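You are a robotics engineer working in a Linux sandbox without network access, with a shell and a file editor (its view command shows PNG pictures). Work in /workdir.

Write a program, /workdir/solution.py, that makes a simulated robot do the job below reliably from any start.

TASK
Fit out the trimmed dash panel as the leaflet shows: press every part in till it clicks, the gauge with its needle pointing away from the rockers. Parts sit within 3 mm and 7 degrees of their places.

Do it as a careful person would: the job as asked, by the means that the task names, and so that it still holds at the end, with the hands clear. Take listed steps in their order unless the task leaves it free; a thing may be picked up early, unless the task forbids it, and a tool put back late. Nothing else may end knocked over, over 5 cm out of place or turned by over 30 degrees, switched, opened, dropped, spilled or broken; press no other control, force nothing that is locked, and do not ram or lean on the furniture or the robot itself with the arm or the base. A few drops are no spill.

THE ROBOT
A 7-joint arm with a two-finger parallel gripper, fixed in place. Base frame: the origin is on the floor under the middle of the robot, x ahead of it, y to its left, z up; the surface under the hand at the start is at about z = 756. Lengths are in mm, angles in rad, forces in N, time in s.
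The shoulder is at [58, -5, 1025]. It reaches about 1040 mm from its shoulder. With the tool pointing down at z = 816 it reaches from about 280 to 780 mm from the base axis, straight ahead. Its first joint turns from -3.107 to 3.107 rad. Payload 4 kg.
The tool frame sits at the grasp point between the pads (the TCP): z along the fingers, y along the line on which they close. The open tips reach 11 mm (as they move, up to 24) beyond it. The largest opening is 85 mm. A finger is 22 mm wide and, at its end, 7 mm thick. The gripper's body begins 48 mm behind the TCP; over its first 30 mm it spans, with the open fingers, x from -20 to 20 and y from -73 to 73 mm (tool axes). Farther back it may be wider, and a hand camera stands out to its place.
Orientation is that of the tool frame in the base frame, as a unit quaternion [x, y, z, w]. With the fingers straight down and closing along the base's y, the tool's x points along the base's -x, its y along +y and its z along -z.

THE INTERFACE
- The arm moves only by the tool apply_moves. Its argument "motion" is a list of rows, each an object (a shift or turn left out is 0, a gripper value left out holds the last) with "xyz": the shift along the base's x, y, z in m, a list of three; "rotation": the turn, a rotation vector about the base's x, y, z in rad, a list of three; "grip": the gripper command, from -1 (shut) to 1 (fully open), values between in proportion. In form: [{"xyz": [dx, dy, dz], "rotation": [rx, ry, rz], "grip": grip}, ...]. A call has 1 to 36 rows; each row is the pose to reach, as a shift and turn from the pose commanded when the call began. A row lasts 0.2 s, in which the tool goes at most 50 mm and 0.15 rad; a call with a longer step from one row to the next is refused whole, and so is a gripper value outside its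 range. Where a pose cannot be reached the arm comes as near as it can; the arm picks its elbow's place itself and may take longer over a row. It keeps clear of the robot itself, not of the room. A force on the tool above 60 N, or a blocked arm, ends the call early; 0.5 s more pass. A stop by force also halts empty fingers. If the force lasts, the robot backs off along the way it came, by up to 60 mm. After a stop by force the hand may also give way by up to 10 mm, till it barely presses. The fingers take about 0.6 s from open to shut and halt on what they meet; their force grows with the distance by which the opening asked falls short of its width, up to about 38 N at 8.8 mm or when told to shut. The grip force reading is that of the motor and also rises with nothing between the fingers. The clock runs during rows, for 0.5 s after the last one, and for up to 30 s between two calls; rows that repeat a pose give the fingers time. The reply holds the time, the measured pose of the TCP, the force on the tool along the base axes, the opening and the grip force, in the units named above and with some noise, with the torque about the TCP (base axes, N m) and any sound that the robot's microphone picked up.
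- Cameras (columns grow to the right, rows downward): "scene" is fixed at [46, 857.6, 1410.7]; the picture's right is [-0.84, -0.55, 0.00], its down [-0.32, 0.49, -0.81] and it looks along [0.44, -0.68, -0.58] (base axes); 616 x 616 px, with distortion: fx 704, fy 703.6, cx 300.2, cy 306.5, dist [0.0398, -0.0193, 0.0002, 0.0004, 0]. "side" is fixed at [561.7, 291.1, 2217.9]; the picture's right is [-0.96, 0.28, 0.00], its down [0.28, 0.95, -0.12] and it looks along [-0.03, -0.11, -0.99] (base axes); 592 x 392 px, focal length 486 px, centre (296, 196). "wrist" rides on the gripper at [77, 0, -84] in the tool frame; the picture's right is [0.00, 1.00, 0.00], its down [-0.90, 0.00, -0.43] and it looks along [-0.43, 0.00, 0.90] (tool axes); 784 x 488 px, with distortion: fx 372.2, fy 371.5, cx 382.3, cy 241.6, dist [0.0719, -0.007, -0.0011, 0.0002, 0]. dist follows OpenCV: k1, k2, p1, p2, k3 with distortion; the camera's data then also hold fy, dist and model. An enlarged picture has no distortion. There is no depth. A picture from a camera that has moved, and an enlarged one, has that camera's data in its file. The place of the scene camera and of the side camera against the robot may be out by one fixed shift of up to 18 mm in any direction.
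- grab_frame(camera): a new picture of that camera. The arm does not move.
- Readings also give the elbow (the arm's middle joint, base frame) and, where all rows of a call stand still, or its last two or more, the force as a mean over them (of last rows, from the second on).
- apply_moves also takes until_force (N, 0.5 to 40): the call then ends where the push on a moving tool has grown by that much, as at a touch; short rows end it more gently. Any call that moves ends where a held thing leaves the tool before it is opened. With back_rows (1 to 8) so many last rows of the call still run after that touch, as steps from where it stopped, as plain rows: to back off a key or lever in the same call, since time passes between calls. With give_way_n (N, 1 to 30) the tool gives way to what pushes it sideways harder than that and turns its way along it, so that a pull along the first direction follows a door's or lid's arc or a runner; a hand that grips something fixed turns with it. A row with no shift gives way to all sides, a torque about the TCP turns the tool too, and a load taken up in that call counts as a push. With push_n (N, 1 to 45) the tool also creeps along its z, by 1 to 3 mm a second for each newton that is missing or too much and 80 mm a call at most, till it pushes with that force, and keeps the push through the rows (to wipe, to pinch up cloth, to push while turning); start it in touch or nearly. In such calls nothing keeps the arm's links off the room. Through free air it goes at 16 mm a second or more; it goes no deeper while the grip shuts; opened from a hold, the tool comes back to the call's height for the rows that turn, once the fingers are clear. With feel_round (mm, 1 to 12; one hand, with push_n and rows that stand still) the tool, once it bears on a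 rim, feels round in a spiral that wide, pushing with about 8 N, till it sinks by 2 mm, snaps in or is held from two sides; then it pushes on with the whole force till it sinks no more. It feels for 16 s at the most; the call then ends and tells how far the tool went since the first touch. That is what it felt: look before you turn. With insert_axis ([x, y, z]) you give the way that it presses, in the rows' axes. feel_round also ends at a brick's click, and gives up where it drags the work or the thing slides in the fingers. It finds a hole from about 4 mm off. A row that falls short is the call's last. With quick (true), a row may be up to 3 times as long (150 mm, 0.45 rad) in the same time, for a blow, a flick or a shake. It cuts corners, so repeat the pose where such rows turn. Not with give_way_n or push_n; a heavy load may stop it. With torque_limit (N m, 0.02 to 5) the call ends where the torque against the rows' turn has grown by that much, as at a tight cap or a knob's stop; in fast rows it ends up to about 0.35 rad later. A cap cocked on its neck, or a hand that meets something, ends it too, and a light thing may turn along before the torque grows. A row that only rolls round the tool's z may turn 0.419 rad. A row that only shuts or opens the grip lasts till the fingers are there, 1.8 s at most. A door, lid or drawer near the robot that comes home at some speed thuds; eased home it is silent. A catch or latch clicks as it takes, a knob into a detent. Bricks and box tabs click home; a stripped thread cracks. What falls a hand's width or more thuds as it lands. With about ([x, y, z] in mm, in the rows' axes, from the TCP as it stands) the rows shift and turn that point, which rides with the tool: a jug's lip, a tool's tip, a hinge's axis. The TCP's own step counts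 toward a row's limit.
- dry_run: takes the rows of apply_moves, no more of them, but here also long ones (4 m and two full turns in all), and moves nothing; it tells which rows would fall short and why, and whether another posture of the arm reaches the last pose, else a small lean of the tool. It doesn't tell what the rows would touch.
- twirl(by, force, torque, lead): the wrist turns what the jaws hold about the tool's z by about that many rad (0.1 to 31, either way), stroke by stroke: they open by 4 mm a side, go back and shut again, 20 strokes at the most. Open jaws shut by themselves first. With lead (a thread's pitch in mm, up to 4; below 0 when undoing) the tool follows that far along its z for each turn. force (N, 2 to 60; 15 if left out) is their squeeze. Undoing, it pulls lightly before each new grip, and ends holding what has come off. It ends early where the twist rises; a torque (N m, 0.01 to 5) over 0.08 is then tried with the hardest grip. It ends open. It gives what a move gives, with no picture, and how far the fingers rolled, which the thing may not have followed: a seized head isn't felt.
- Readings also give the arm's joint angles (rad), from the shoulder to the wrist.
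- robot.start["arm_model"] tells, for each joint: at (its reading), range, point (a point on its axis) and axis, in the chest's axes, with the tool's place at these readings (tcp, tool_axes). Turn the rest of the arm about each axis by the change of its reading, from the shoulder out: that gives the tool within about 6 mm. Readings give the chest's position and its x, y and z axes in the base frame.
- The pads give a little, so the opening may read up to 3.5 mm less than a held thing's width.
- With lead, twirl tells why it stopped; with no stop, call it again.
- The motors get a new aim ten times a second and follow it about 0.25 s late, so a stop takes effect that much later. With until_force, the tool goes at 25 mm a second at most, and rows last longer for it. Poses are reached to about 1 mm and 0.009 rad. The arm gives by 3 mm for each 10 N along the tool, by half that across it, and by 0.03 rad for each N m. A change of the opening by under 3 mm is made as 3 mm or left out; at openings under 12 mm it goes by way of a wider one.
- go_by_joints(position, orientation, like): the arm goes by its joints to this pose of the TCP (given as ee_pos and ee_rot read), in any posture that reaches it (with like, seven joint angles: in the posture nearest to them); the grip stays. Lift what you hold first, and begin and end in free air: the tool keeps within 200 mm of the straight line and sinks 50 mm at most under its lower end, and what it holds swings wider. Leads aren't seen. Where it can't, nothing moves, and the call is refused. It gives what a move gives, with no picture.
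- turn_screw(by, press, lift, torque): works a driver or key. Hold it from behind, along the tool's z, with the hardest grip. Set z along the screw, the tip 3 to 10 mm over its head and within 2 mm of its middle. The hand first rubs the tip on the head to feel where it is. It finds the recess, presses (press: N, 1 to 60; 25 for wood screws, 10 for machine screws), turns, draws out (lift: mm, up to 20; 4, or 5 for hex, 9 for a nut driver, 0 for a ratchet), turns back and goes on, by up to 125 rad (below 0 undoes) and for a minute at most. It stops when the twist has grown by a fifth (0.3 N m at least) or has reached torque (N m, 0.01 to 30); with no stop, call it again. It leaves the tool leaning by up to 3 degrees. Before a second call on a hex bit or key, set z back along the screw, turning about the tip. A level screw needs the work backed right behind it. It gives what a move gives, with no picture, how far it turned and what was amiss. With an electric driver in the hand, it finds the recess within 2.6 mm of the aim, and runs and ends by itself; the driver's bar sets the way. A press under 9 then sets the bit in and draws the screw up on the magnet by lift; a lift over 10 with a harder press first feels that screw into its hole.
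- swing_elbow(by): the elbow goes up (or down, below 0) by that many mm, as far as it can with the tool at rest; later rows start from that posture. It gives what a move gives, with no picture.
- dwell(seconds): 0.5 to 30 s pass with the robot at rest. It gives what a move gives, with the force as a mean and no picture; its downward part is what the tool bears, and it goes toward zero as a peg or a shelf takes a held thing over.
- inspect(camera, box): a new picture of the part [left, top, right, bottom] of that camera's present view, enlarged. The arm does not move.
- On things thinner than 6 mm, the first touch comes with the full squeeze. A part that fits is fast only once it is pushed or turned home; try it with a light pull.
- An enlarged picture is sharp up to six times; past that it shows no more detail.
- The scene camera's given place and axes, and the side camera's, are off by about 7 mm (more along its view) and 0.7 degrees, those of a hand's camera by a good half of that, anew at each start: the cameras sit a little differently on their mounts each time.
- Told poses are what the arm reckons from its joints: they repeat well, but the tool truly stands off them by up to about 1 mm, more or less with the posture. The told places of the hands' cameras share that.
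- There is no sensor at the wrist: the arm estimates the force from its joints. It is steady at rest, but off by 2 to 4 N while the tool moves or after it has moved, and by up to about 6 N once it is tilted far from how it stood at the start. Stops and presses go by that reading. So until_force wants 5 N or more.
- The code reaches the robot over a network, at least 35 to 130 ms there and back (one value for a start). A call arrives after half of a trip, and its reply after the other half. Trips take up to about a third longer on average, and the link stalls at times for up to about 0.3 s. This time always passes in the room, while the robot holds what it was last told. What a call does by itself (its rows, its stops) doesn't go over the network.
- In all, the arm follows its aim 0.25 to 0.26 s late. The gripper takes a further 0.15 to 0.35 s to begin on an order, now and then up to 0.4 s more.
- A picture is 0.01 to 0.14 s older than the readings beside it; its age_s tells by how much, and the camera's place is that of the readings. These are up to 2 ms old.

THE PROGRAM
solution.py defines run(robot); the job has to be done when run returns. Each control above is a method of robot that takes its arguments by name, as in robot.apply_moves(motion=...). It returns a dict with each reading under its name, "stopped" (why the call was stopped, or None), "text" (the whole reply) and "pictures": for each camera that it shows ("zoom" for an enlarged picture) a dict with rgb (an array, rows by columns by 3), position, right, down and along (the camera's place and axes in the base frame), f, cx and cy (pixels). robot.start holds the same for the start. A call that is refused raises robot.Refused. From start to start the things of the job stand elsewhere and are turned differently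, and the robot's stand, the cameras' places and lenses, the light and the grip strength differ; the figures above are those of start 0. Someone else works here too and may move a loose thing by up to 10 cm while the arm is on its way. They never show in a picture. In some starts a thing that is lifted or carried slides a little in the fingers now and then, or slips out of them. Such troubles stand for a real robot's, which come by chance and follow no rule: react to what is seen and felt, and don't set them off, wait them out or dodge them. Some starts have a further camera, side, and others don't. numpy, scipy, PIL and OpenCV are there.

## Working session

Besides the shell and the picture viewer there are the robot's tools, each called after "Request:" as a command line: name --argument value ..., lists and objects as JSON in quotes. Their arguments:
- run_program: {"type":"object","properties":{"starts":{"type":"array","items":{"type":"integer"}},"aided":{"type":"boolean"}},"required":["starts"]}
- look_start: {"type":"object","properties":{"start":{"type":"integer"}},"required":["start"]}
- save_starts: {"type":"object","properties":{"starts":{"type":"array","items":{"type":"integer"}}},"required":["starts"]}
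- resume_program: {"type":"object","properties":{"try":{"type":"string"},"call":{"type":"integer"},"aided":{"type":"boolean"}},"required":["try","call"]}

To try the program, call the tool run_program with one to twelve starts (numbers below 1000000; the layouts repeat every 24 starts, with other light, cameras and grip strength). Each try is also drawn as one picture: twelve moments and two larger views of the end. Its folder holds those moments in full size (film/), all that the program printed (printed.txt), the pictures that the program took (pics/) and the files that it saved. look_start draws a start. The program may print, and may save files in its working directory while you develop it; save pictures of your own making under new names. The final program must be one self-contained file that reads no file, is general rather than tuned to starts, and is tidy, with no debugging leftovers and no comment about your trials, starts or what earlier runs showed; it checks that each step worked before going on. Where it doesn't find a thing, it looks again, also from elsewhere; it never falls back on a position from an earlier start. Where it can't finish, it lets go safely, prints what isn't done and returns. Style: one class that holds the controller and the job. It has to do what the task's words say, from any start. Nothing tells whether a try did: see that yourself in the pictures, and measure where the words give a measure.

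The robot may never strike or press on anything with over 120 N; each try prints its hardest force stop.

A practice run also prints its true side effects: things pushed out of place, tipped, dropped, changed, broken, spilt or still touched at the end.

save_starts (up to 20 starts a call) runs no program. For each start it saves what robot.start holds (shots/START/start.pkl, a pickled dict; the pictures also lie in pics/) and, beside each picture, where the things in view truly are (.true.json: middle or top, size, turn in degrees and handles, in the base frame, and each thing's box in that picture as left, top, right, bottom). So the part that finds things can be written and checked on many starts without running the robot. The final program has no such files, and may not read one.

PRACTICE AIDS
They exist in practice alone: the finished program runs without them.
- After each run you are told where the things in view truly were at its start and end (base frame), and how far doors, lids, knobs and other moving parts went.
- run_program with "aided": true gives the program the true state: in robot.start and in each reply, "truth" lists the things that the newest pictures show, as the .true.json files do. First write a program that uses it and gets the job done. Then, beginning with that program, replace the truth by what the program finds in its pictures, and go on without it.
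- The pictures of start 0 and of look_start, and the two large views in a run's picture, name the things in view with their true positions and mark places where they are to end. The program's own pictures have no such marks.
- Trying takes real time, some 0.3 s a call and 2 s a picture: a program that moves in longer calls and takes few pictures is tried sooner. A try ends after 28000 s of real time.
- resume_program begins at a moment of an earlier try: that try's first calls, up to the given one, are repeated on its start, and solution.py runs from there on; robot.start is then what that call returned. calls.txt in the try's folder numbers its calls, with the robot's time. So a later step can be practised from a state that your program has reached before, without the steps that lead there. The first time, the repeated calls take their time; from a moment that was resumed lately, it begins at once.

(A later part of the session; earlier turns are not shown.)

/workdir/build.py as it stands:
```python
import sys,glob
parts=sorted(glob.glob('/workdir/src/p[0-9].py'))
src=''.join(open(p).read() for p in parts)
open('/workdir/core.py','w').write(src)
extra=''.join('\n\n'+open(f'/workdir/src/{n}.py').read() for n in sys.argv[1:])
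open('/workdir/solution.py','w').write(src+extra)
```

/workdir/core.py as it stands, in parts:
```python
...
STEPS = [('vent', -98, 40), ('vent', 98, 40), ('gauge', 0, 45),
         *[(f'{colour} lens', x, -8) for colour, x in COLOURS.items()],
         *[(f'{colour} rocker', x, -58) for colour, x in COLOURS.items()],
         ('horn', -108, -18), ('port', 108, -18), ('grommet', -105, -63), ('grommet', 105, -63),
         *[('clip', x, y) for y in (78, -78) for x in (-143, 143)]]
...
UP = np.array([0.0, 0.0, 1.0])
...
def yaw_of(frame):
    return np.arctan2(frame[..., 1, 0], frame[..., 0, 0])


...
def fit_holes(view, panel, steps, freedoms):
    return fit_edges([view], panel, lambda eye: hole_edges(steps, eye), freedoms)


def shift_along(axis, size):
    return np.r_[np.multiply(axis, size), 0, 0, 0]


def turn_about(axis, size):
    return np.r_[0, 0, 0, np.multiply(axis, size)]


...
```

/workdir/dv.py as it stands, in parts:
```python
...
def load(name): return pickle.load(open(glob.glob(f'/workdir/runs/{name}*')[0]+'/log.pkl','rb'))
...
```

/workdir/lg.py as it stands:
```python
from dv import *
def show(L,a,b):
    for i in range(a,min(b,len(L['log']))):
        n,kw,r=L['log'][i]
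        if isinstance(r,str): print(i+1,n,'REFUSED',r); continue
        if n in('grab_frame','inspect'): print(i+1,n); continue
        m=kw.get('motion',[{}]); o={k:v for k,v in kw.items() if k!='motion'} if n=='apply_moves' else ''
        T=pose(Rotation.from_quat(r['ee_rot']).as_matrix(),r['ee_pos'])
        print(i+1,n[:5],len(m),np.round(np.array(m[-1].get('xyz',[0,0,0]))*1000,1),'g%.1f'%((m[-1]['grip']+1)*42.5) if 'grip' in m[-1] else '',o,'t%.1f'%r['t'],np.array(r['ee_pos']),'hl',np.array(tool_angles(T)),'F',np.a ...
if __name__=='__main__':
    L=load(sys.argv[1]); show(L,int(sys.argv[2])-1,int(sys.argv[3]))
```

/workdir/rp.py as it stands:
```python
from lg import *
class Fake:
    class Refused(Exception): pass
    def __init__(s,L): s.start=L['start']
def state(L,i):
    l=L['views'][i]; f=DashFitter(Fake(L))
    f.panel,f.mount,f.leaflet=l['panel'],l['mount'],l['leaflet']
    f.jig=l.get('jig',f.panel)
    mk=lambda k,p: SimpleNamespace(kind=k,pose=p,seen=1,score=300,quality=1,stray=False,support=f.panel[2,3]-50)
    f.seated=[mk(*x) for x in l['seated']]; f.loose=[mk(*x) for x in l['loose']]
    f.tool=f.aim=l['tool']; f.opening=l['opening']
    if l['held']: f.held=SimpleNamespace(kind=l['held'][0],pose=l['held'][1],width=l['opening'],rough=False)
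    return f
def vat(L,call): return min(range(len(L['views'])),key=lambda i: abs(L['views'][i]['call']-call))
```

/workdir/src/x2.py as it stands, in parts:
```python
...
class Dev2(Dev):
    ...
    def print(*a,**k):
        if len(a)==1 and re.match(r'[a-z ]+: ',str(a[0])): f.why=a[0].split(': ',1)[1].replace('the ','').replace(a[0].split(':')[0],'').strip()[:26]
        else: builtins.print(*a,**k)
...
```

Request:
run_program --starts '[4800,4802,4804,4806,4808,4810,4812,4814,4816,4818,4820,4822]'

```text
start 4800: the program ran to its end; ended at 575 s after 399 calls; force stops 0; side effects: none; picture: runs/023_start4800/film.png
truly, at the start (base frame, mm): round air vent middle [395.0, 253.0, 754.0], turned -174.0 degrees; round air vent middle [560.0, 469.0, 754.0], turned -127.0 degrees; round gauge middle [369.0, 41.0, 755.0], turned 52.0 degrees; orange horn button middle [539.0, -251.0, 754.0], turned 11.0 degrees; white accessory port middle [789.0, -157.0, 753.0], turned -13.0 degrees; cable grommet middle [700.0, 303.0, 749.0], turned -2.0 degrees; cable grommet middle [523.0, 600.0, 749.0], turned 111.0 degrees; white push clip middle [366.0, 436.0, 751.0], turned 125.0 degrees; white push clip middle [471.0, 404.0, 751.0], turned -35.0 degrees; white push clip middle [381.0, 319.0, 751.0], turned -66.0 degrees; white push clip middle [363.0, 361.0, 751.0], turned 171.0 degrees; red pilot lens middle [615.0, -19.0, 753.0], turned -42.0 degrees; red rocker middle [370.0, -184.0, 755.0], turned 119.0 degrees; yellow pilot lens middle [686.0, -137.0, 753.0], turned 132.0 degrees; yellow rocker middle [481.0, -273.0, 755.0], turned 54.0 degrees; green pilot lens middle [696.0, -212.0, 753.0], turned 43.0 degrees
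truly, at the end (base frame, mm): round air vent middle [586.0, 298.0, 786.0], turned -174.0 degrees; round air vent middle [586.0, 102.0, 786.0], turned -128.0 degrees; round gauge middle [591.0, 200.0, 784.0], turned -88.0 degrees; orange horn button middle [528.0, 308.0, 789.0], turned 13.0 degrees; white accessory port middle [528.0, 92.0, 786.0], turned -15.0 degrees; cable grommet middle [483.0, 305.0, 789.0], turned -3.0 degrees; cable grommet middle [483.0, 95.0, 789.0], turned 106.0 degrees; white push clip middle [468.0, 57.0, 787.0], turned 125.0 degrees; white push clip middle [624.0, 57.0, 787.0], turned -34.0 degrees; white push clip middle [468.0, 343.0, 787.0], turned -56.0 degrees; white push clip middle [624.0, 343.0, 787.0], turned 168.0 degrees; red pilot lens middle [538.0, 257.0, 789.0], turned -43.0 degrees; red rocker middle [488.0, 257.0, 787.0], turned 90.0 degrees; yellow pilot lens middle [538.0, 219.0, 789.0], turned 170.0 degrees; yellow rocker middle [488.0, 219.0, 787.0], turned 90.0 degrees; green pilot lens middle [538.0, 181.0, 789.0], turned 33.0 degrees
All parts have clicked in.

start 4802: the program ran to its end; ended at 649 s after 413 calls; force stops 0; side effects: none; picture: runs/023_start4802/film.png
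truly, at the start (base frame, mm): round air vent middle [209.0, 609.0, 754.0], turned -72.0 degrees; round air vent middle [169.0, 718.0, 754.0], turned -146.0 degrees; round gauge middle [781.0, 214.0, 755.0], turned 125.0 degrees; orange horn button middle [629.0, 255.0, 754.0], turned 138.0 degrees; white accessory port middle [691.0, 174.0, 753.0], turned -47.0 degrees; cable grommet middle [-14.0, 647.0, 749.0], turned 173.0 degrees; cable grommet middle [145.0, 485.0, 749.0], turned 95.0 degrees; white push clip middle [212.0, 206.0, 751.0], turned -13.0 degrees; white push clip middle [147.0, 331.0, 751.0], turned -137.0 degrees; white push clip middle [193.0, 269.0, 751.0], turned 118.0 degrees; white push clip middle [43.0, 663.0, 751.0], turned -18.0 degrees; red pilot lens middle [571.0, 250.0, 753.0], turned 26.0 degrees; red rocker middle [548.0, 386.0, 755.0], turned 167.0 degrees; yellow pilot lens middle [548.0, 152.0, 753.0], turned -157.0 degrees; yellow rocker middle [599.0, 177.0, 755.0], turned 8.0 degrees; green pilot lens middle [617.0, 37.0, 753.0], turned 80.0 degrees
truly, at the end (base frame, mm): round air vent middle [448.0, 310.0, 786.0], turned -71.0 degrees; round air vent middle [308.0, 448.0, 786.0], turned -144.0 degrees; round gauge middle [381.0, 382.0, 784.0], turned -46.0 degrees; orange horn button middle [260.0, 413.0, 789.0], turned 141.0 degrees; white accessory port middle [414.0, 262.0, 786.0], turned -51.0 degrees; cable grommet middle [231.0, 379.0, 789.0], turned 171.0 degrees; cable grommet middle [380.0, 232.0, 789.0], turned 111.0 degrees; white push clip middle [303.0, 506.0, 787.0], turned -9.0 degrees; white push clip middle [397.0, 194.0, 787.0], turned -134.0 degrees; white push clip middle [193.0, 395.0, 787.0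], turned 158.0 degrees; white push clip middle [506.0, 305.0, 787.0], turned -15.0 degrees; red pilot lens middle [304.0, 385.0, 789.0], turned 34.0 degrees; red rocker middle [268.0, 349.0, 787.0], turned 135.0 degrees; yellow pilot lens middle [331.0, 358.0, 789.0], turned -165.0 degrees; yellow rocker middle [296.0, 322.0, 787.0], turned -45.0 degrees; green pilot lens middle [358.0, 331.0, 789.0], turned 80.0 degrees
green lens: the green lens is no longer where it was
All parts have clicked in.

start 4804: the program ran to its end; ended at 581 s after 392 calls; force stops 0; side effects: none; picture: runs/023_start4804/film.png
truly, at the start (base frame, mm): round air vent middle [453.0, 559.0, 754.0], turned 153.0 degrees; round air vent middle [658.0, 428.0, 754.0], turned -86.0 degrees; round gauge middle [627.0, -265.0, 755.0], turned 174.0 degrees; orange horn button middle [393.0, -57.0, 754.0], turned -134.0 degrees; white accessory port middle [726.0, -397.0, 753.0], turned 44.0 degrees; cable grommet middle [708.0, 116.0, 749.0], turned 148.0 degrees; cable grommet middle [480.0, 375.0, 749.0], turned 100.0 degrees; white push clip middle [360.0, 441.0, 751.0], turned 52.0 degrees; white push clip middle [599.0, 424.0, 751.0], turned 78.0 degrees; white push clip middle [551.0, 449.0, 751.0], turned -148.0 degrees; white push clip middle [396.0, 55.0, 751.0], turned 158.0 degrees; red pilot lens middle [544.0, -269.0, 753.0], turned -168.0 degrees; red rocker middle [757.0, -211.0, 755.0], turned 110.0 degrees; yellow pilot lens middle [344.0, -258.0, 753.0], turned 169.0 degrees; yellow rocker middle [488.0, -130.0, 755.0], turned 178.0 degrees; green pilot lens middle [586.0, -114.0, 753.0], turned 71.0 degrees
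truly, at the end (base frame, mm): round air vent middle [586.0, 3.0, 786.0], turned 152.0 degrees; round air vent middle [586.0, 199.0, 786.0], turned -86.0 degrees; round gauge middle [591.0, 101.0, 784.0], turned -92.0 degrees; orange horn button middle [528.0, 209.0, 789.0], turned -130.0 degrees; white accessory port middle [528.0, -7.0, 786.0], turned 36.0 degrees; cable grommet middle [483.0, 206.0, 789.0], turned 150.0 degrees; cable grommet middle [483.0, -4.0, 789.0], turned 106.0 degrees; white push clip middle [468.0, -42.0, 787.0], turned 54.0 degrees; white push clip middle [624.0, 244.0, 787.0], turned 79.0 degrees; white push clip middle [468.0, 244.0, 787.0], turned -129.0 degrees; white push clip middle [624.0, -42.0, 787.0], turned 162.0 degrees; red pilot lens middle [538.0, 158.0, 789.0], turned -167.0 degrees; red rocker middle [488.0, 158.0, 787.0], turned 90.0 degrees; yellow pilot lens middle [538.0, 120.0, 789.0], turned 169.0 degrees; yellow rocker middle [488.0, 120.0, 787.0], turned -90.0 degrees; green pilot lens middle [538.0, 82.0, 789.0], turned 61.0 degrees
All parts have clicked in.

start 4806: the program ran to its end; ended at 607 s after 415 calls; force stops 0; side effects: none; picture: runs/023_start4806/film.png
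truly, at the start (base frame, mm): round air vent middle [309.0, 669.0, 754.0], turned -65.0 degrees; round air vent middle [338.0, 569.0, 754.0], turned 24.0 degrees; round gauge middle [724.0, -5.0, 755.0], turned 46.0 degrees; orange horn button middle [734.0, 139.0, 754.0], turned 20.0 degrees; white accessory port middle [556.0, 49.0, 753.0], turned -42.0 degrees; cable grommet middle [157.0, 632.0, 749.0], turned 19.0 degrees; cable grommet middle [164.0, 289.0, 749.0], turned -110.0 degrees; white push clip middle [201.0, 362.0, 751.0], turned -142.0 degrees; white push clip middle [93.0, 485.0, 751.0], turned -111.0 degrees; white push clip middle [178.0, 546.0, 751.0], turned -9.0 degrees; white push clip middle [53.0, 390.0, 751.0], turned 136.0 degrees; red pilot lens middle [285.0, 148.0, 753.0], turned -35.0 degrees; red rocker middle [568.0, -112.0, 755.0], turned -93.0 degrees; yellow pilot lens middle [757.0, 88.0, 753.0], turned 61.0 degrees; yellow rocker middle [668.0, 218.0, 755.0], turned -36.0 degrees; green pilot lens middle [186.0, 239.0, 753.0], turned 83.0 degrees
truly, at the end (base frame, mm): round air vent middle [380.0, 377.0, 786.0], turned -62.0 degrees; round air vent middle [519.0, 239.0, 786.0], turned 25.0 degrees; round gauge middle [453.0, 311.0, 784.0], turned -43.0 degrees; orange horn button middle [332.0, 343.0, 789.0], turned 19.0 degrees; white accessory port middle [485.0, 190.0, 786.0], turned -47.0 degrees; cable grommet middle [303.0, 309.0, 789.0], turned 16.0 degrees; cable grommet middle [451.0, 161.0, 789.0], turned -112.0 degrees; white push clip middle [265.0, 326.0, 787.0], turned -142.0 degrees; white push clip middle [467.0, 123.0, 787.0], turned -159.0 degrees; white push clip middle [578.0, 234.0, 787.0],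 turned -12.0 degrees; white push clip middle [376.0, 436.0, 787.0], turned 132.0 degrees; red pilot lens middle [375.0, 314.0, 789.0], turned -35.0 degrees; red rocker middle [340.0, 279.0, 787.0], turned -45.0 degrees; yellow pilot lens middle [402.0, 287.0, 789.0], turned 59.0 degrees; yellow rocker middle [367.0, 252.0, 787.0], turned -46.0 degrees; green pilot lens middle [429.0, 260.0, 789.0], turned 104.0 degrees
All parts have clicked in.

start 4808: the program ran to its end; ended at 623 s after 402 calls; force stops 0; side effects: none; picture: runs/023_start4808/film.png
truly, at the start (base frame, mm): round air vent middle [382.0, 708.0, 754.0], turned -166.0 degrees; round air vent middle [177.0, 590.0, 754.0], turned 134.0 degrees; round gauge middle [663.0, 95.0, 755.0], turned -168.0 degrees; orange horn button middle [692.0, 304.0, 754.0], turned -106.0 degrees; white accessory port middle [526.0, -24.0, 753.0], turned 25.0 degrees; cable grommet middle [286.0, 470.0, 749.0], turned -146.0 degrees; cable grommet middle [351.0, 636.0, 749.0], turned 54.0 degrees; white push clip middle [312.0, 518.0, 751.0], turned 134.0 degrees; white push clip middle [332.0, 588.0, 751.0], turned -46.0 degrees; white push clip middle [393.0, 558.0, 751.0], turned -178.0 degrees; white push clip middle [44.0, 557.0, 751.0], turned 126.0 degrees; red pilot lens middle [687.0, 220.0, 753.0], turned -45.0 degrees; red rocker middle [451.0, 97.0, 755.0], turned -21.0 degrees; yellow pilot lens middle [834.0, 299.0, 753.0], turned 150.0 degrees; yellow rocker middle [590.0, 401.0, 755.0], turned 88.0 degrees; green pilot lens middle [687.0, 16.0, 753.0], turned -51.0 degrees
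truly, at the end (base frame, mm): round air vent middle [415.0, 413.0, 786.0], turned -168.0 degrees; round air vent middle [554.0, 275.0, 786.0], turned 132.0 degrees; round gauge middle [488.0, 347.0, 784.0], turned -47.0 degrees; orange horn button middle [367.0, 379.0, 789.0], turned -108.0 degrees; white accessory port middle [520.0, 226.0, 786.0], turned 31.0 degrees; cable grommet middle [486.0, 197.0, 789.0], turned -144.0 degrees; cable grommet middle [337.0, 345.0, 789.0], turned 53.0 degrees; white push clip middle [300.0, 361.0, 787.0], turned 107.0 degrees; white push clip middle [612.0, 270.0, 787.0], turned -58.0 degrees; white push clip middle [410.0, 471.0, 787.0], turned 180.0 degrees; white push clip middle [502.0, 159.0, 787.0], turned 127.0 degrees; red pilot lens middle [410.0, 350.0, 789.0], turned -44.0 degrees; red rocker middle [375.0, 314.0, 787.0], turned -45.0 degrees; yellow pilot lens middle [437.0, 323.0, 789.0], turned 141.0 degrees; yellow rocker middle [402.0, 288.0, 787.0], turned 135.0 degrees; green pilot lens middle [464.0, 296.0, 789.0], turned -54.0 degrees
All parts have clicked in.

start 4810: the program ran to its end; ended at 652 s after 431 calls; force stops 0; side effects: none; picture: runs/023_start4810/film.png
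truly, at the start (base frame, mm): round air vent middle [215.0, 631.0, 754.0], turned -54.0 degrees; round air vent middle [465.0, 557.0, 754.0], turned -156.0 degrees; round gauge middle [892.0, 178.0, 755.0], turned -32.0 degrees; orange horn button middle [692.0, 206.0, 754.0], turned 168.0 degrees; white accessory port middle [693.0, -117.0, 753.0], turned 129.0 degrees; cable grommet middle [136.0, 330.0, 749.0], turned -18.0 degrees; cable grommet middle [303.0, 410.0, 749.0], turned 123.0 degrees; white push clip middle [136.0, 441.0, 751.0], turned 104.0 degrees; white push clip middle [418.0, 495.0, 751.0], turned 89.0 degrees; white push clip middle [276.0, 184.0, 751.0], turned 153.0 degrees; white push clip middle [66.0, 379.0, 751.0], turned 0.0 degrees; red pilot lens middle [467.0, 17.0, 753.0], turned -160.0 degrees; red rocker middle [646.0, -196.0, 755.0], turned 147.0 degrees; yellow pilot lens middle [872.0, -23.0, 753.0], turned -163.0 degrees; yellow rocker middle [793.0, 107.0, 755.0], turned -137.0 degrees; green pilot lens middle [351.0, 116.0, 753.0], turned -69.0 degrees
truly, at the end (base frame, mm): round air vent middle [554.0, 203.0, 786.0], turned -51.0 degrees; round air vent middle [416.0, 342.0, 786.0], turned -156.0 degrees; round gauge middle [489.0, 276.0, 784.0], turned -45.0 degrees; orange horn button middle [368.0, 308.0, 789.0], turned 166.0 degrees; white accessory port middle [520.0, 155.0, 786.0], turned 148.0 degrees; cable grommet middle [486.0, 125.0, 789.0], turned -14.0 degrees; cable grommet middle [338.0, 274.0, 789.0], turned 122.0 degrees; white push clip middle [301.0, 290.0, 787.0], turned 156.0 degrees; white push clip middle [411.0, 400.0, 787.0], turned 88.0 degrees; white push clip middle [503.0, 88.0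, 787.0], turned 172.0 degrees; white push clip middle [613.0, 198.0, 787.0], turned 2.0 degrees; red pilot lens middle [411.0, 279.0, 789.0], turned -161.0 degrees; red rocker middle [375.0, 243.0, 787.0], turned 134.0 degrees; yellow pilot lens middle [438.0, 252.0, 789.0], turned -167.0 degrees; yellow rocker middle [402.0, 217.0, 787.0], turned 135.0 degrees; green pilot lens middle [465.0, 225.0, 789.0], turned -80.0 degrees
gauge: the gauge must be grasped anew
All parts have clicked in.

start 4812: the program ran to its end; ended at 599 s after 400 calls; force stops 0; side effects: none; picture: runs/023_start4812/film.png
truly, at the start (base frame, mm): round air vent middle [414.0, 614.0, 754.0], turned -112.0 degrees; round air vent middle [357.0, 802.0, 754.0], turned -50.0 degrees; round gauge middle [808.0, 12.0, 755.0], turned 11.0 degrees; orange horn button middle [464.0, 129.0, 754.0], turned 116.0 degrees; white accessory port middle [749.0, 174.0, 753.0], turned -156.0 degrees; cable grommet middle [157.0, 437.0, 749.0], turned 65.0 degrees; cable grommet middle [130.0, 690.0, 749.0], turned -50.0 degrees; white push clip middle [268.0, 546.0, 751.0], turned 159.0 degrees; white push clip middle [199.0, 612.0, 751.0], turned 61.0 degrees; white push clip middle [305.0, 253.0, 751.0], turned -38.0 degrees; white push clip middle [68.0, 566.0, 751.0], turned 72.0 degrees; red pilot lens middle [703.0, 268.0, 753.0], turned 147.0 degrees; red rocker middle [634.0, 179.0, 755.0], turned -5.0 degrees; yellow pilot lens middle [575.0, 13.0, 753.0], turned -19.0 degrees; yellow rocker middle [388.0, 239.0, 755.0], turned 97.0 degrees; green pilot lens middle [670.0, 215.0, 753.0], turned -109.0 degrees
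truly, at the end (base frame, mm): round air vent middle [589.0, 310.0, 786.0], turned -111.0 degrees; round air vent middle [451.0, 448.0, 786.0], turned -40.0 degrees; round gauge middle [523.0, 383.0, 784.0], turned -43.0 degrees; orange horn button middle [402.0, 415.0, 789.0], turned 115.0 degrees; white accessory port middle [555.0, 262.0, 786.0], turned -153.0 degrees; cable grommet middle [521.0, 232.0, 789.0], turned 59.0 degrees; cable grommet middle [373.0, 381.0, 789.0], turned -51.0 degrees; white push clip middle [446.0, 507.0, 787.0], turned 158.0 degrees; white push clip middle [335.0, 397.0, 787.0], turned 92.0 degrees; white push clip middle [648.0, 305.0, 787.0], turned -37.0 degrees; white push clip middle [537.0, 195.0, 787.0], turned 70.0 degrees; red pilot lens middle [445.0, 386.0, 789.0], turned 149.0 degrees; red rocker middle [410.0, 350.0, 787.0], turned -45.0 degrees; yellow pilot lens middle [472.0, 359.0, 789.0], turned -19.0 degrees; yellow rocker middle [437.0, 323.0, 787.0], turned 135.0 degrees; green pilot lens middle [499.0, 332.0, 789.0], turned -122.0 degrees
All parts have clicked in.

start 4814: the program ran to its end; ended at 607 s after 419 calls; force stops 0; side effects: none; picture: runs/023_start4814/film.png
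truly, at the start (base frame, mm): round air vent middle [337.0, 672.0, 754.0], turned 20.0 degrees; round air vent middle [102.0, 760.0, 754.0], turned 178.0 degrees; round gauge middle [331.0, 231.0, 755.0], turned -54.0 degrees; orange horn button middle [767.0, 300.0, 754.0], turned 104.0 degrees; white accessory port middle [548.0, 149.0, 753.0], turned 17.0 degrees; cable grommet middle [456.0, 532.0, 749.0], turned -155.0 degrees; cable grommet middle [178.0, 596.0, 749.0], turned 8.0 degrees; white push clip middle [-35.0, 704.0, 751.0], turned 127.0 degrees; white push clip middle [127.0, 403.0, 751.0], turned -64.0 degrees; white push clip middle [216.0, 515.0, 751.0], turned -89.0 degrees; white push clip middle [206.0, 470.0, 751.0], turned 19.0 degrees; red pilot lens middle [217.0, 297.0, 753.0], turned 166.0 degrees; red rocker middle [755.0, 169.0, 755.0], turned -156.0 degrees; yellow pilot lens middle [682.0, 27.0, 753.0], turned -118.0 degrees; yellow rocker middle [618.0, 295.0, 755.0], turned -152.0 degrees; green pilot lens middle [683.0, 100.0, 753.0], turned -150.0 degrees
truly, at the end (base frame, mm): round air vent middle [483.0, 345.0, 786.0], turned 19.0 degrees; round air vent middle [344.0, 484.0, 786.0], turned 179.0 degrees; round gauge middle [417.0, 418.0, 784.0], turned -45.0 degrees; orange horn button middle [296.0, 450.0, 789.0], turned 105.0 degrees; white accessory port middle [449.0, 297.0, 786.0], turned 17.0 degrees; cable grommet middle [267.0, 416.0, 789.0], turned -141.0 degrees; cable grommet middle [415.0, 268.0, 789.0], turned 8.0 degrees; white push clip middle [339.0, 543.0, 787.0], turned 125.0 degrees; white push clip middle [542.0, 340.0, 787.0], turned -66.0 degrees; white push clip middle [229.0, 432.0, 787.0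], turned -60.0 degrees; white push clip middle [431.0, 230.0, 787.0], turned 17.0 degrees; red pilot lens middle [339.0, 421.0, 789.0], turned 165.0 degrees; red rocker middle [304.0, 386.0, 787.0], turned 136.0 degrees; yellow pilot lens middle [366.0, 394.0, 789.0], turned -118.0 degrees; yellow rocker middle [331.0, 359.0, 787.0], turned 135.0 degrees; green pilot lens middle [393.0, 367.0, 789.0], turned -145.0 degrees
All parts have clicked in.

start 4816: the program ran to its end; ended at 629 s after 425 calls; force stops 0; side effects: none; picture: runs/023_start4816/film.png
truly, at the start (base frame, mm): round air vent middle [685.0, 462.0, 754.0], turned -129.0 degrees; round air vent middle [599.0, 371.0, 754.0], turned -179.0 degrees; round gauge middle [576.0, -315.0, 755.0], turned -96.0 degrees; orange horn button middle [421.0, -207.0, 754.0], turned -178.0 degrees; white accessory port middle [759.0, -339.0, 753.0], turned -55.0 degrees; cable grommet middle [411.0, 534.0, 749.0], turned 175.0 degrees; cable grommet middle [414.0, 452.0, 749.0], turned 53.0 degrees; white push clip middle [599.0, 445.0, 751.0], turned -5.0 degrees; white push clip middle [440.0, 237.0, 751.0], turned -177.0 degrees; white push clip middle [849.0, 448.0, 751.0], turned 46.0 degrees; white push clip middle [441.0, 324.0, 751.0], turned 20.0 degrees; red pilot lens middle [443.0, 131.0, 753.0], turned -39.0 degrees; red rocker middle [446.0, 3.0, 755.0], turned -1.0 degrees; yellow pilot lens middle [761.0, -114.0, 753.0], turned -155.0 degrees; yellow rocker middle [556.0, -93.0, 755.0], turned -81.0 degrees; green pilot lens middle [673.0, -153.0, 753.0], turned -79.0 degrees
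truly, at the end (base frame, mm): round air vent middle [636.0, 52.0, 786.0], turned -128.0 degrees; round air vent middle [635.0, 248.0, 786.0], turned -179.0 degrees; round gauge middle [640.0, 150.0, 784.0], turned -88.0 degrees; orange horn button middle [577.0, 258.0, 789.0], turned -180.0 degrees; white accessory port middle [578.0, 42.0, 786.0], turned -52.0 degrees; cable grommet middle [533.0, 45.0, 789.0], turned 171.0 degrees; cable grommet middle [532.0, 255.0, 789.0], turned 54.0 degrees; white push clip middle [517.0, 293.0, 787.0], turned 15.0 degrees; white push clip middle [518.0, 7.0, 787.0], turned -177.0 degrees; white push clip middle [674.0, 7.0, 787.0], turned 105.0 degrees; white push clip middle [673.0, 293.0, 787.0], turned 16.0 degrees; red pilot lens middle [587.0, 207.0, 789.0], turned -38.0 degrees; red rocker middle [537.0, 207.0, 787.0], turned 90.0 degrees; yellow pilot lens middle [587.0, 169.0, 789.0], turned -117.0 degrees; yellow rocker middle [537.0, 169.0, 787.0], turned -91.0 degrees; green pilot lens middle [587.0, 131.0, 789.0], turned -99.0 degrees
clip: the clip must be grasped anew
All parts have clicked in.

start 4818: the program ran to its end; ended at 1576 s after 811 calls; force stops 2, the hardest at 61 N; side effects: none; picture: runs/023_start4818/film.png
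truly, at the start (base frame, mm): round air vent middle [588.0, 587.0, 754.0], turned 45.0 degrees; round air vent middle [617.0, 447.0, 754.0], turned 127.0 degrees; round gauge middle [462.0, -327.0, 755.0], turned -80.0 degrees; orange horn button middle [758.0, -105.0, 754.0], turned -31.0 degrees; white accessory port middle [693.0, -92.0, 753.0], turned -79.0 degrees; cable grommet middle [338.0, 197.0, 749.0], turned -165.0 degrees; cable grommet middle [426.0, 359.0, 749.0], turned 45.0 degrees; white push clip middle [503.0, 604.0, 751.0], turned -106.0 degrees; white push clip middle [292.0, 379.0, 751.0], turned -88.0 degrees; white push clip middle [350.0, 304.0, 751.0], turned -13.0 degrees; white push clip middle [413.0, 561.0, 751.0], turned -120.0 degrees; red pilot lens middle [522.0, -130.0, 753.0], turned 57.0 degrees; red rocker middle [652.0, -211.0, 755.0], turned 14.0 degrees; yellow pilot lens middle [432.0, -72.0, 753.0], turned -92.0 degrees; yellow rocker middle [457.0, -233.0, 755.0], turned -61.0 degrees; green pilot lens middle [550.0, -65.0, 753.0], turned 115.0 degrees
truly, at the end (base frame, mm): round air vent middle [534.0, 248.0, 786.0], turned 45.0 degrees; round air vent middle [534.0, 52.0, 786.0], turned 127.0 degrees; round gauge middle [539.0, 150.0, 784.0], turned -90.0 degrees; orange horn button middle [476.0, 258.0, 789.0], turned -36.0 degrees; white accessory port middle [476.0, 42.0, 786.0], turned -78.0 degrees; cable grommet middle [431.0, 255.0, 789.0], turned -164.0 degrees; cable grommet middle [431.0, 45.0, 789.0], turned -18.0 degrees; white push clip middle [572.0, 7.0, 787.0], turned -67.0 degrees; white push clip middle [416.0, 293.0, 787.0], turned -82.0 degrees; white push clip middle [572.0, 293.0,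 787.0], turned -105.0 degrees; white push clip middle [416.0, 7.0, 787.0], turned -80.0 degrees; red pilot lens middle [486.0, 207.0, 789.0], turned 55.0 degrees; red rocker middle [436.0, 207.0, 787.0], turned 90.0 degrees; yellow pilot lens middle [486.0, 169.0, 789.0], turned -53.0 degrees; yellow rocker middle [436.0, 169.0, 787.0], turned -90.0 degrees; green pilot lens middle [486.0, 131.0, 789.0], turned 149.0 degrees
clip: the clip must be grasped anew
clip: the clip must be grasped anew
clip: the clip must be grasped anew
clip: stopped in row 8: the held thing left the tool; the commanded pose is now the measured one
clip: the clip must be grasped anew
clip: the clip does not stand in its hole
clip: the clip did not click
clip: the clip does not stand in its hole
clip: the clip did not click
clip: the clip must be grasped anew
clip: the clip must be grasped anew
All parts have clicked in.

start 4820: the program ran to its end; ended at 586 s after 397 calls; force stops 0; side effects: none; picture: runs/023_start4820/film.png
truly, at the start (base frame, mm): round air vent middle [271.0, 569.0, 754.0], turned -149.0 degrees; round air vent middle [179.0, 461.0, 754.0], turned -129.0 degrees; round gauge middle [659.0, 238.0, 755.0], turned 113.0 degrees; orange horn button middle [646.0, 68.0, 754.0], turned -101.0 degrees; white accessory port middle [559.0, 106.0, 753.0], turned -10.0 degrees; cable grommet middle [366.0, 518.0, 749.0], turned 14.0 degrees; cable grommet middle [45.0, 583.0, 749.0], turned -145.0 degrees; white push clip middle [135.0, 312.0, 751.0], turned 39.0 degrees; white push clip middle [190.0, 295.0, 751.0], turned -6.0 degrees; white push clip middle [-14.0, 512.0, 751.0], turned -39.0 degrees; white push clip middle [121.0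, 348.0, 751.0], turned 138.0 degrees; red pilot lens middle [318.0, 167.0, 753.0], turned 0.0 degrees; red rocker middle [386.0, 65.0, 755.0], turned -38.0 degrees; yellow pilot lens middle [632.0, -1.0, 753.0], turned 31.0 degrees; yellow rocker middle [541.0, 346.0, 755.0], turned 118.0 degrees; green pilot lens middle [340.0, 129.0, 753.0], turned 107.0 degrees
truly, at the end (base frame, mm): round air vent middle [483.0, 273.0, 786.0], turned -149.0 degrees; round air vent middle [345.0, 412.0, 786.0], turned -129.0 degrees; round gauge middle [417.0, 346.0, 784.0], turned -46.0 degrees; orange horn button middle [297.0, 379.0, 789.0], turned -100.0 degrees; white accessory port middle [448.0, 225.0, 786.0], turned -4.0 degrees; cable grommet middle [414.0, 196.0, 789.0], turned 18.0 degrees; cable grommet middle [267.0, 345.0, 789.0], turned -145.0 degrees; white push clip middle [229.0, 361.0, 787.0], turned 69.0 degrees; white push clip middle [541.0, 268.0, 787.0], turned -15.0 degrees; white push clip middle [430.0, 158.0, 787.0], turned -40.0 degrees; white push clip middle [340.0, 471.0, 787.0], turned 138.0 degrees; red pilot lens middle [339.0, 349.0, 789.0], turned 1.0 degrees; red rocker middle [304.0, 314.0, 787.0], turned -45.0 degrees; yellow pilot lens middle [366.0, 322.0, 789.0], turned 32.0 degrees; yellow rocker middle [331.0, 287.0, 787.0], turned 135.0 degrees; green pilot lens middle [393.0, 295.0, 789.0], turned 96.0 degrees
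All parts have clicked in.

start 4822: the program ran to its end; ended at 567 s after 399 calls; force stops 0; side effects: none; picture: runs/023_start4822/film.png
truly, at the start (base frame, mm): round air vent middle [217.0, 441.0, 754.0], turned -44.0 degrees; round air vent middle [344.0, 537.0, 754.0], turned -117.0 degrees; round gauge middle [670.0, 45.0, 755.0], turned 27.0 degrees; orange horn button middle [719.0, -186.0, 754.0], turned 154.0 degrees; white accessory port middle [785.0, 117.0, 753.0], turned 159.0 degrees; cable grommet middle [139.0, 476.0, 749.0], turned -128.0 degrees; cable grommet middle [246.0, 615.0, 749.0], turned 142.0 degrees; white push clip middle [117.0, 356.0, 751.0], turned 179.0 degrees; white push clip middle [273.0, 521.0, 751.0], turned 126.0 degrees; white push clip middle [333.0, 644.0, 751.0], turned 144.0 degrees; white push clip middle [230.0, 509.0, 751.0], turned 133.0 degrees; red pilot lens middle [641.0, 119.0, 753.0], turned -180.0 degrees; red rocker middle [688.0, 171.0, 755.0], turned -123.0 degrees; yellow pilot lens middle [795.0, -56.0, 753.0], turned 176.0 degrees; yellow rocker middle [463.0, -10.0, 755.0], turned -127.0 degrees; green pilot lens middle [373.0, 63.0, 753.0], turned -137.0 degrees
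truly, at the end (base frame, mm): round air vent middle [554.0, 203.0, 786.0], turned -43.0 degrees; round air vent middle [416.0, 342.0, 786.0], turned -115.0 degrees; round gauge middle [488.0, 276.0, 784.0], turned -42.0 degrees; orange horn button middle [367.0, 308.0, 789.0], turned 165.0 degrees; white accessory port middle [520.0, 155.0, 786.0], turned 174.0 degrees; cable grommet middle [486.0, 126.0, 789.0], turned -127.0 degrees; cable grommet middle [338.0, 274.0, 789.0], turned 143.0 degrees; white push clip middle [503.0, 88.0, 787.0], turned 176.0 degrees; white push clip middle [613.0, 199.0, 787.0], turned 117.0 degrees; white push clip middle [411.0, 401.0, 787.0], turned 145.0 degrees; white push clip middle [300.0, 290.0, 787.0], turned 90.0 degrees; red pilot lens middle [411.0, 279.0, 789.0], turned -178.0 degrees; red rocker middle [375.0, 244.0, 787.0], turned -45.0 degrees; yellow pilot lens middle [437.0, 252.0, 789.0], turned 175.0 degrees; yellow rocker middle [402.0, 217.0, 787.0], turned 135.0 degrees; green pilot lens middle [464.0, 225.0, 789.0], turned -138.0 degrees
All parts have clicked in.
```

```bash
cd /workdir && ls runs/023_start4818/pics | wc -l && sed -n '1,3p' runs/023_start4818/calls.txt | cut -c1-300; grep -n -i "stop\|snap\|thud" runs/023_start4818/calls.txt | grep -v "until_force\|touch" | tail -12 | cut -c1-260; ls runs/023_start4818/pics | tail -3
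```

```text
478
1 8.1 s go_by_joints
2 9.9 s apply_moves
3 10.1 s grab_frame
856_zoom.png
862_zoom.json
862_zoom.png
```

View /workdir/runs/023_start4818/film.png

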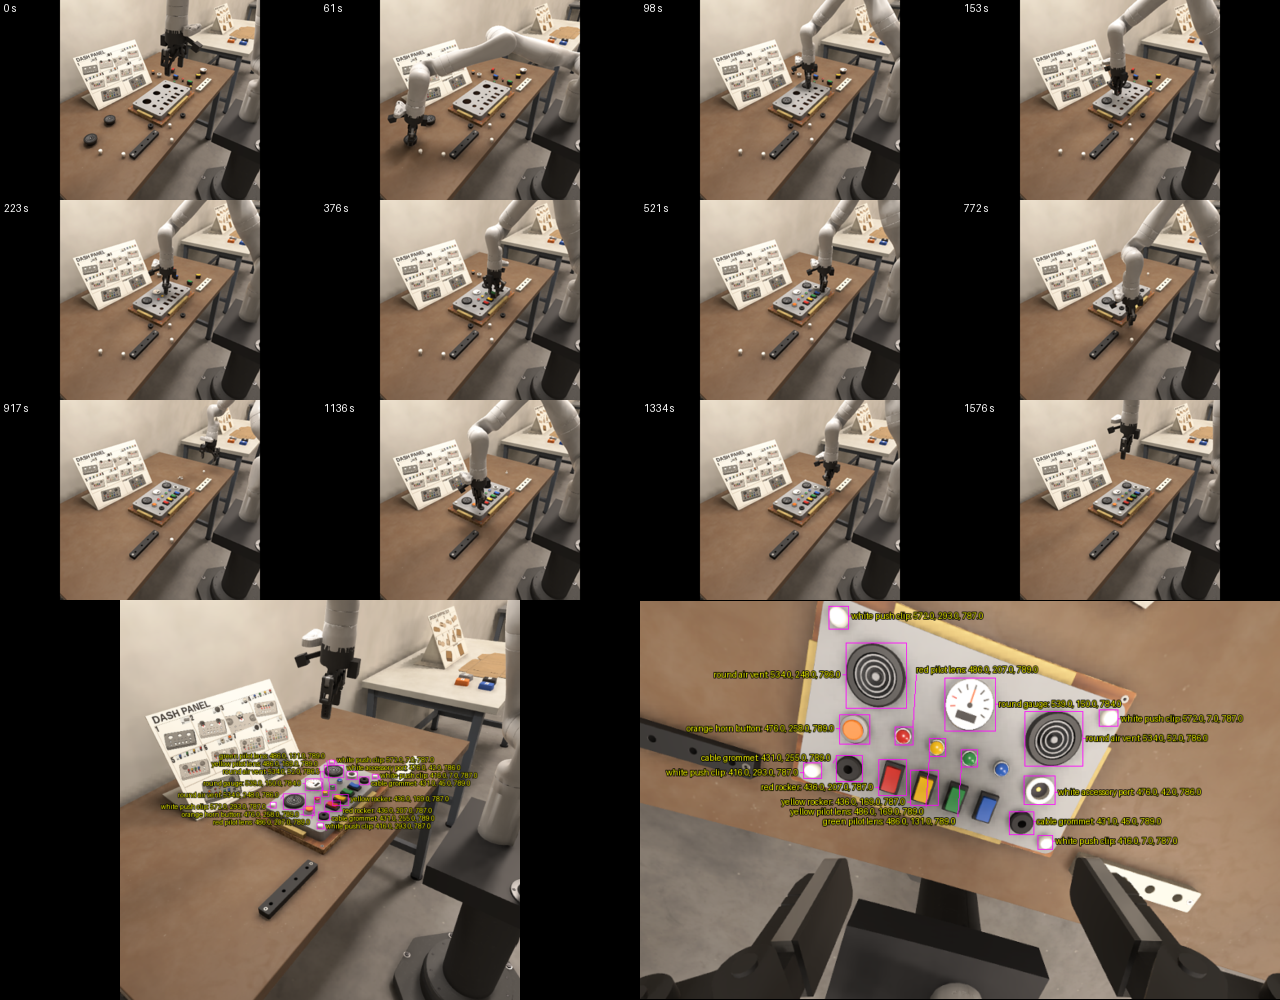

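```bash
cd /workdir && python - <<'EOF'
import glob,cv2,numpy as np,re
fs=sorted(glob.glob('runs/023_start4818/pics/*_zoom.png'))
print(len(fs),[int(re.findall(r'(\d+)_zoom',f)[0]) for f in fs][44:])
fs=fs[46:46+48]
ims=[]
for f in fs:
    im=cv2.resize(cv2.imread(f),(196,122),interpolation=cv2.INTER_AREA); cv2.putText(im,f.split('/')[-1][:3],(2,12),0,0.45,(0,255,0),1); ims.append(im)
while len(ims)%8: ims.append(0*ims[0])
cv2.imwrite('tmp/a.png',np.vstack([np.hstack(ims[i:i+8]) for i in range(0,len(ims),8)]))
EOF
```

```text
144 [349, 354, 370, 372, 378, 386, 395, 402, 408, 413, 416, 420, 422, 427, 437, 446, 448, 455, 460, 464, 467, 470, 475, 484, 493, 499, 505, 511, 515, 518, 520, 527, 533, 537, 541, 544, 549, 554, 556, 561, 567, 572, 576, 580, 582, 584, 589, 600, 604, 607, 610, 616, 627, 632, 636, 638, 644, 658, 663, 667, 670, 681, 685, 688, 691, 695, 698, 701, 705, 708, 711, 716, 720, 722, 727, 738, 752, 756, 759, 761, 766, 777, 791, 795, 798, 800, 805, 812, 818, 822, 827, 829, 831, 836, 842, 847, 851, 854, 856, 862]
```

View /workdir/tmp/a.png

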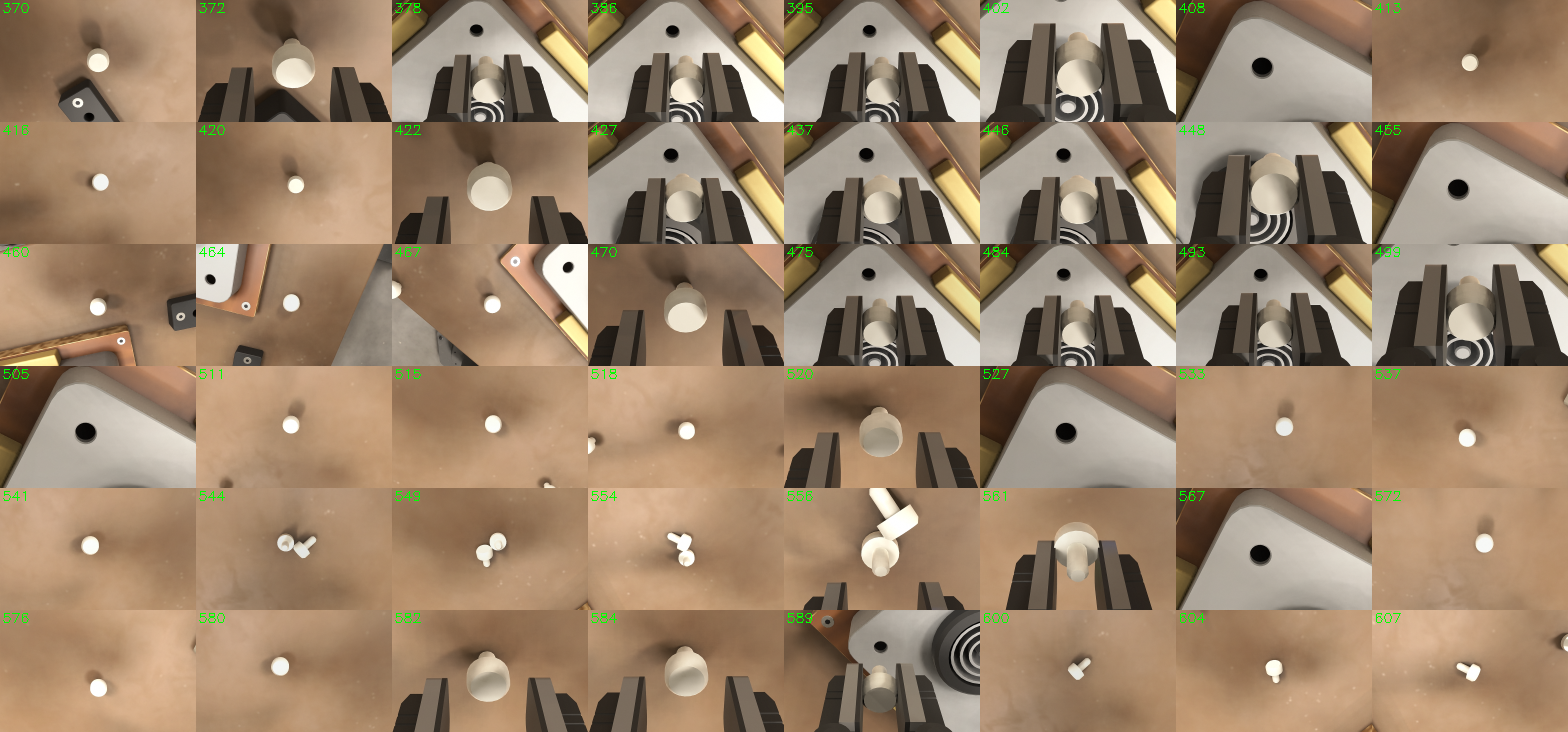

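```bash
cd /workdir && cp solution.py bak/final_023.py && python build.py dev x2
```

```text
(no output)
```

Request:
run_program --starts '[4818]' --aided true

```text
start 4818: the program ran to its end; ended at 766 s after 458 calls; force stops 0; side effects: none; picture: runs/024_start4818/film.png
truly, at the start (base frame, mm): round air vent middle [588.0, 587.0, 754.0], turned 45.0 degrees; round air vent middle [617.0, 447.0, 754.0], turned 127.0 degrees; round gauge middle [462.0, -327.0, 755.0], turned -80.0 degrees; orange horn button middle [758.0, -105.0, 754.0], turned -31.0 degrees; white accessory port middle [693.0, -92.0, 753.0], turned -79.0 degrees; cable grommet middle [338.0, 197.0, 749.0], turned -165.0 degrees; cable grommet middle [426.0, 359.0, 749.0], turned 45.0 degrees; white push clip middle [503.0, 604.0, 751.0], turned -106.0 degrees; white push clip middle [292.0, 379.0, 751.0], turned -88.0 degrees; white push clip middle [350.0, 304.0, 751.0], turned -13.0 degrees; white push clip middle [413.0, 561.0, 751.0], turned -120.0 degrees; red pilot lens middle [522.0, -130.0, 753.0], turned 57.0 degrees; red rocker middle [652.0, -211.0, 755.0], turned 14.0 degrees; yellow pilot lens middle [432.0, -72.0, 753.0], turned -92.0 degrees; yellow rocker middle [457.0, -233.0, 755.0], turned -61.0 degrees; green pilot lens middle [550.0, -65.0, 753.0], turned 115.0 degrees
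truly, at the end (base frame, mm): round air vent middle [536.0, 249.0, 786.0], turned 45.0 degrees; round air vent middle [536.0, 53.0, 786.0], turned 127.0 degrees; round gauge middle [541.0, 151.0, 784.0], turned -89.0 degrees; orange horn button middle [478.0, 259.0, 789.0], turned -28.0 degrees; white accessory port middle [478.0, 43.0, 786.0], turned -77.0 degrees; cable grommet middle [433.0, 46.0, 789.0], turned -170.0 degrees; cable grommet middle [433.0, 256.0, 789.0], turned -9.0 degrees; white push clip middle [574.0, 8.0, 787.0], turned -104.0 degrees; white push clip middle [418.0, 8.0, 787.0], turned -91.0 degrees; white push clip middle [418.0, 294.0, 787.0], turned -2.0 degrees; white push clip middle [574.0, 294.0, 787.0], turned -120.0 degrees; red pilot lens middle [488.0, 208.0, 789.0], turned 56.0 degrees; red rocker middle [438.0, 208.0, 787.0], turned 91.0 degrees; yellow pilot lens middle [488.0, 170.0, 789.0], turned -42.0 degrees; yellow rocker middle [438.0, 170.0, 787.0], turned -89.0 degrees; green pilot lens middle [488.0, 132.0, 789.0], turned 146.0 degrees
> gauge #63 151s x0.76 R#68[is no longer where it was] S X#84:0.56 S*3 X#103:0.23!-0.1{WRONG 389,98} X#113:0.61 H0.81/1 snap@26
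All parts have clicked in.
cpu 55.3 calls 458 t 766.3 feels 8 swings 2
```

```bash
cd /workdir && cut -c1-210 runs/024_start4818/trace.txt; python - <<'EOF'
from rp import *
L=load('024_start4818'); print(L['panel'][:3,3],np.degrees(yaw_of(L['panel'])),L['mount'][:3,3]); 
EOF
```

```text
vent #23 33s x0.92 c0.95(-0.5 -0.8 -0.2) l0.3,w-0.4,b8.2 h0.92(1.2 -1.0 -0.9 -0) p(-4.2 1.5 0.1) e(0.2 0.1) snap@25
vent #43 28s x0.93 c0.91(-0.6 -0.2 -0.0) l0.0,w-0.1,b8.5 h0.90(0.2 -0.9 -0.4 -1) p(2.8 2.1 -0.1) e(-0.2 0.5) snap@19
gauge #63 151s x0.76 R#68[is no longer where it was] H-0.12 S X#84:0.56 S S S X#103:0.23!-0.1{WRONG 389,98} X#113:0.61 c0.86(-0.6 -0.7 -0.4) l0.0,w-1.0,b7.8 h0.85(-0.1 -0.9 -0.2 -0) p(0.9 2.2 0.3) e(-0.0 0.2) H
red lens #131 26s x0.74 c0.83(-0.3 -1.1 0.0) l0.0,w-0.4,b8.5 h0.80(-0.7 -0.9 -0.0 -0) p(-1.2 0.7 0.1) e(-0.2 0.5) snap@20
yellow lens #151 28s x0.74 c0.81(-0.3 -0.9 -0.0) l0.0,w-0.4,b8.5 h0.83(-0.5 -0.9 -0.0 0) p(-0.5 0.6 -0.1) F e(-2.7 -0.8) snap@20
green lens #170 25s x0.76 c0.79(-0.8 -1.1 -0.0) l0.0,w-0.4,b8.9 h0.81(-0.7 -0.9 2.7 0) p(-0.6 0.5 -0.1) e(0.3 -0.3) snap@21
blue lens #190 27s x0.72? c0.62(-0.3 -0.9 -0.0) l0.0,w-0.4,b8.4 h0.80(-0.7 -0.8 -0.1 -0) p(1.5 0.3 -0.1) e(-0.5 -0.1) snap@21
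red rocker #210 29s x0.81 c0.71(-1.7 -1.2 0.0) c0.71(0.1 0.1 -0.0) l0.0,w0.0,b8.4 h0.74(-0.6 -0.8 -0.1 1) p(-2.2 -1.1 -0.0) e(-1.0 -0.1) snap@22
yellow rocker #231 29s x0.75 c0.75(-0.9 -1.2 -0.0) l0.0,w0.0,b8.7 h0.73(0.1 -0.9 -0.2 -0) p(0.4 -1.4 0.2) e(-0.8 0.5) snap@24
green rocker #249 26s x0.78? c0.82(-1.0 -1.2 0.0) l0.0,w0.0,b8.8 h0.78(1.4 -0.9 -1.3 0) p(0.9 -1.6 0.1) e(0.2 -0.7) snap@22
blue rocker #269 28s x0.83? c0.81(-1.2 -0.5 -0.0) l0.0,w0.0,b8.6 h0.72(0.2 -0.8 -0.1 -0) p(2.2 -1.7 0.1) F e(-0.1 -0.6) snap@24
horn #288 46s x0.80 c0.76(-0.8 -0.7 0.0) l0.0,w-0.4,b8.3 h0.78(-0.3 -0.9 -0.2 -1) p(-3.1 0.0 0.1) F[] e(-0.8 -1.6) snap@20
port #308 28s x0.83 c0.83(-0.7 -0.6 0.0) l0.0,w-2.4,b8.6 h0.73(-0.3 -0.9 -0.3 -1) p(3.4 0.7 -0.0) e(-0.2 -0.0) snap@22
grommet #328 35s x0.92 c0.87(-0.5 -0.6 -0.0) l0.0,w-0.8,b6.4 h0.74(-0.8 -0.9 -0.2 -1) p(-4.0 -0.8 0.1) F e(-4.0 -0.6) snap@22
grommet #348 31s x0.96 c0.88(-0.4 -0.8 -0.0) l0.0,w-2.1,b5.9 h0.78(-1.0 -0.9 -0.2 -1) p(1.6 -2.2 0.0) F e(-1.3 -1.3) snap@24
clip #367 70s x- x0.80 c0.76(-0.6 -0.4 -0.0) l0.0,w-0.3,b8.3 h0.67(-0.3 -0.9 -0.1 -1) p(0.0 0.0 0.0) F[] e(-3.7 1.7)OUT h0.73(-0.5 -0.1 -0.2 -1) p(0.0 0.0 0.0) F e(-2.1 -6.6) snap@15
clip #399 27s x0.82 c0.76(-0.7 -0.5 -0.1) l0.1,w-0.3,b9.0 h0.59(-0.1 -0.7 -0.0 -0) p(3.4 2.9 -0.0) e(-0.3 -0.1) snap@17
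clip #419 25s x0.79 c0.78(-0.8 -0.1 -0.0) l0.0,w-0.3,b8.2 h0.68(-0.3 -1.0 -0.0 -1) p(-5.5 -1.5 0.1) F e(-0.1 0.4) snap@19
clip #438 24s x0.80 c0.78(-0.6 -0.8 0.0) l0.0,w-0.3,b8.7 h0.68(-0.5 -0.9 -0.1 -1) p(3.3 -1.5 0.0) e(-0.2 0.0) snap@24
[495.26 149.9  789.99] -91.79647992749497 [ 77.84  -2.63 -82.6 ]
```

```bash
cd /workdir && cat rp.py | head -30; python - <<'EOF'
from rp import *
L=load('024_start4818')
print({t['name'] for v in L['views'] for t in v['truth'] or []})
for v in L['views'][:9]:
    w=V(v); w.camera=v['tool']@L['mount']
    p,sh=fit_holes(w,L['panel'],STEPS,[shift_along(a,3) for a in np.eye(3)[:2]]+[turn_about(UP,0.03)])
    print(v['call'],v['tag'][1:],np.round(p[:3,3],1),'%.2f'%np.degrees(yaw_of(p)),'%.2f'%sh)
EOF
```

```text
from lg import *
class Fake:
    class Refused(Exception): pass
    def __init__(s,L): s.start=L['start']
def state(L,i):
    l=L['views'][i]; f=DashFitter(Fake(L))
    f.panel,f.mount,f.leaflet=l['panel'],l['mount'],l['leaflet']
    f.jig=l.get('jig',f.panel)
    mk=lambda k,p: SimpleNamespace(kind=k,pose=p,seen=1,score=300,quality=1,stray=False,support=f.panel[2,3]-50)
    f.seated=[mk(*x) for x in l['seated']]; f.loose=[mk(*x) for x in l['loose']]
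    f.tool=f.aim=l['tool']; f.opening=l['opening']
    if l['held']: f.held=SimpleNamespace(kind=l['held'][0],pose=l['held'][1],width=l['opening'],rough=False)
    return f
def vat(L,call): return min(range(len(L['views'])),key=lambda i: abs(L['views'][i]['call']-call))
{'round air vent', 'round gauge', 'white push clip', 'red rocker', 'yellow rocker', 'yellow pilot lens', 'red pilot lens', 'cable grommet', 'orange horn button', 'white accessory port', 'green pilot lens'}
3 ['calibrate', 'run'] [495.4 149.6 790. ] -91.79 0.75
5 ['calibrate', 'run'] [495.6 149.9 790. ] -91.79 0.80
7 ['calibrate', 'run'] [494.9 149.9 790. ] -91.74 0.82
9 ['calibrate', 'run'] [495.1 150.3 790. ] -91.81 0.74
15 ['view_bench', 'survey'] [505.3 147.3 790. ] -91.48 0.78
17 ['view_bench', 'survey'] [506.  155.4 790. ] -91.73 0.82
19 ['view_bench', 'survey'] [495.  151.6 790. ] -91.69 0.86
21 ['view_bench', 'survey'] [488.  157.1 790. ] -91.41 0.65
23 ['view_bench', 'survey'] [484.8 151.3 790. ] -91.64 0.70
```

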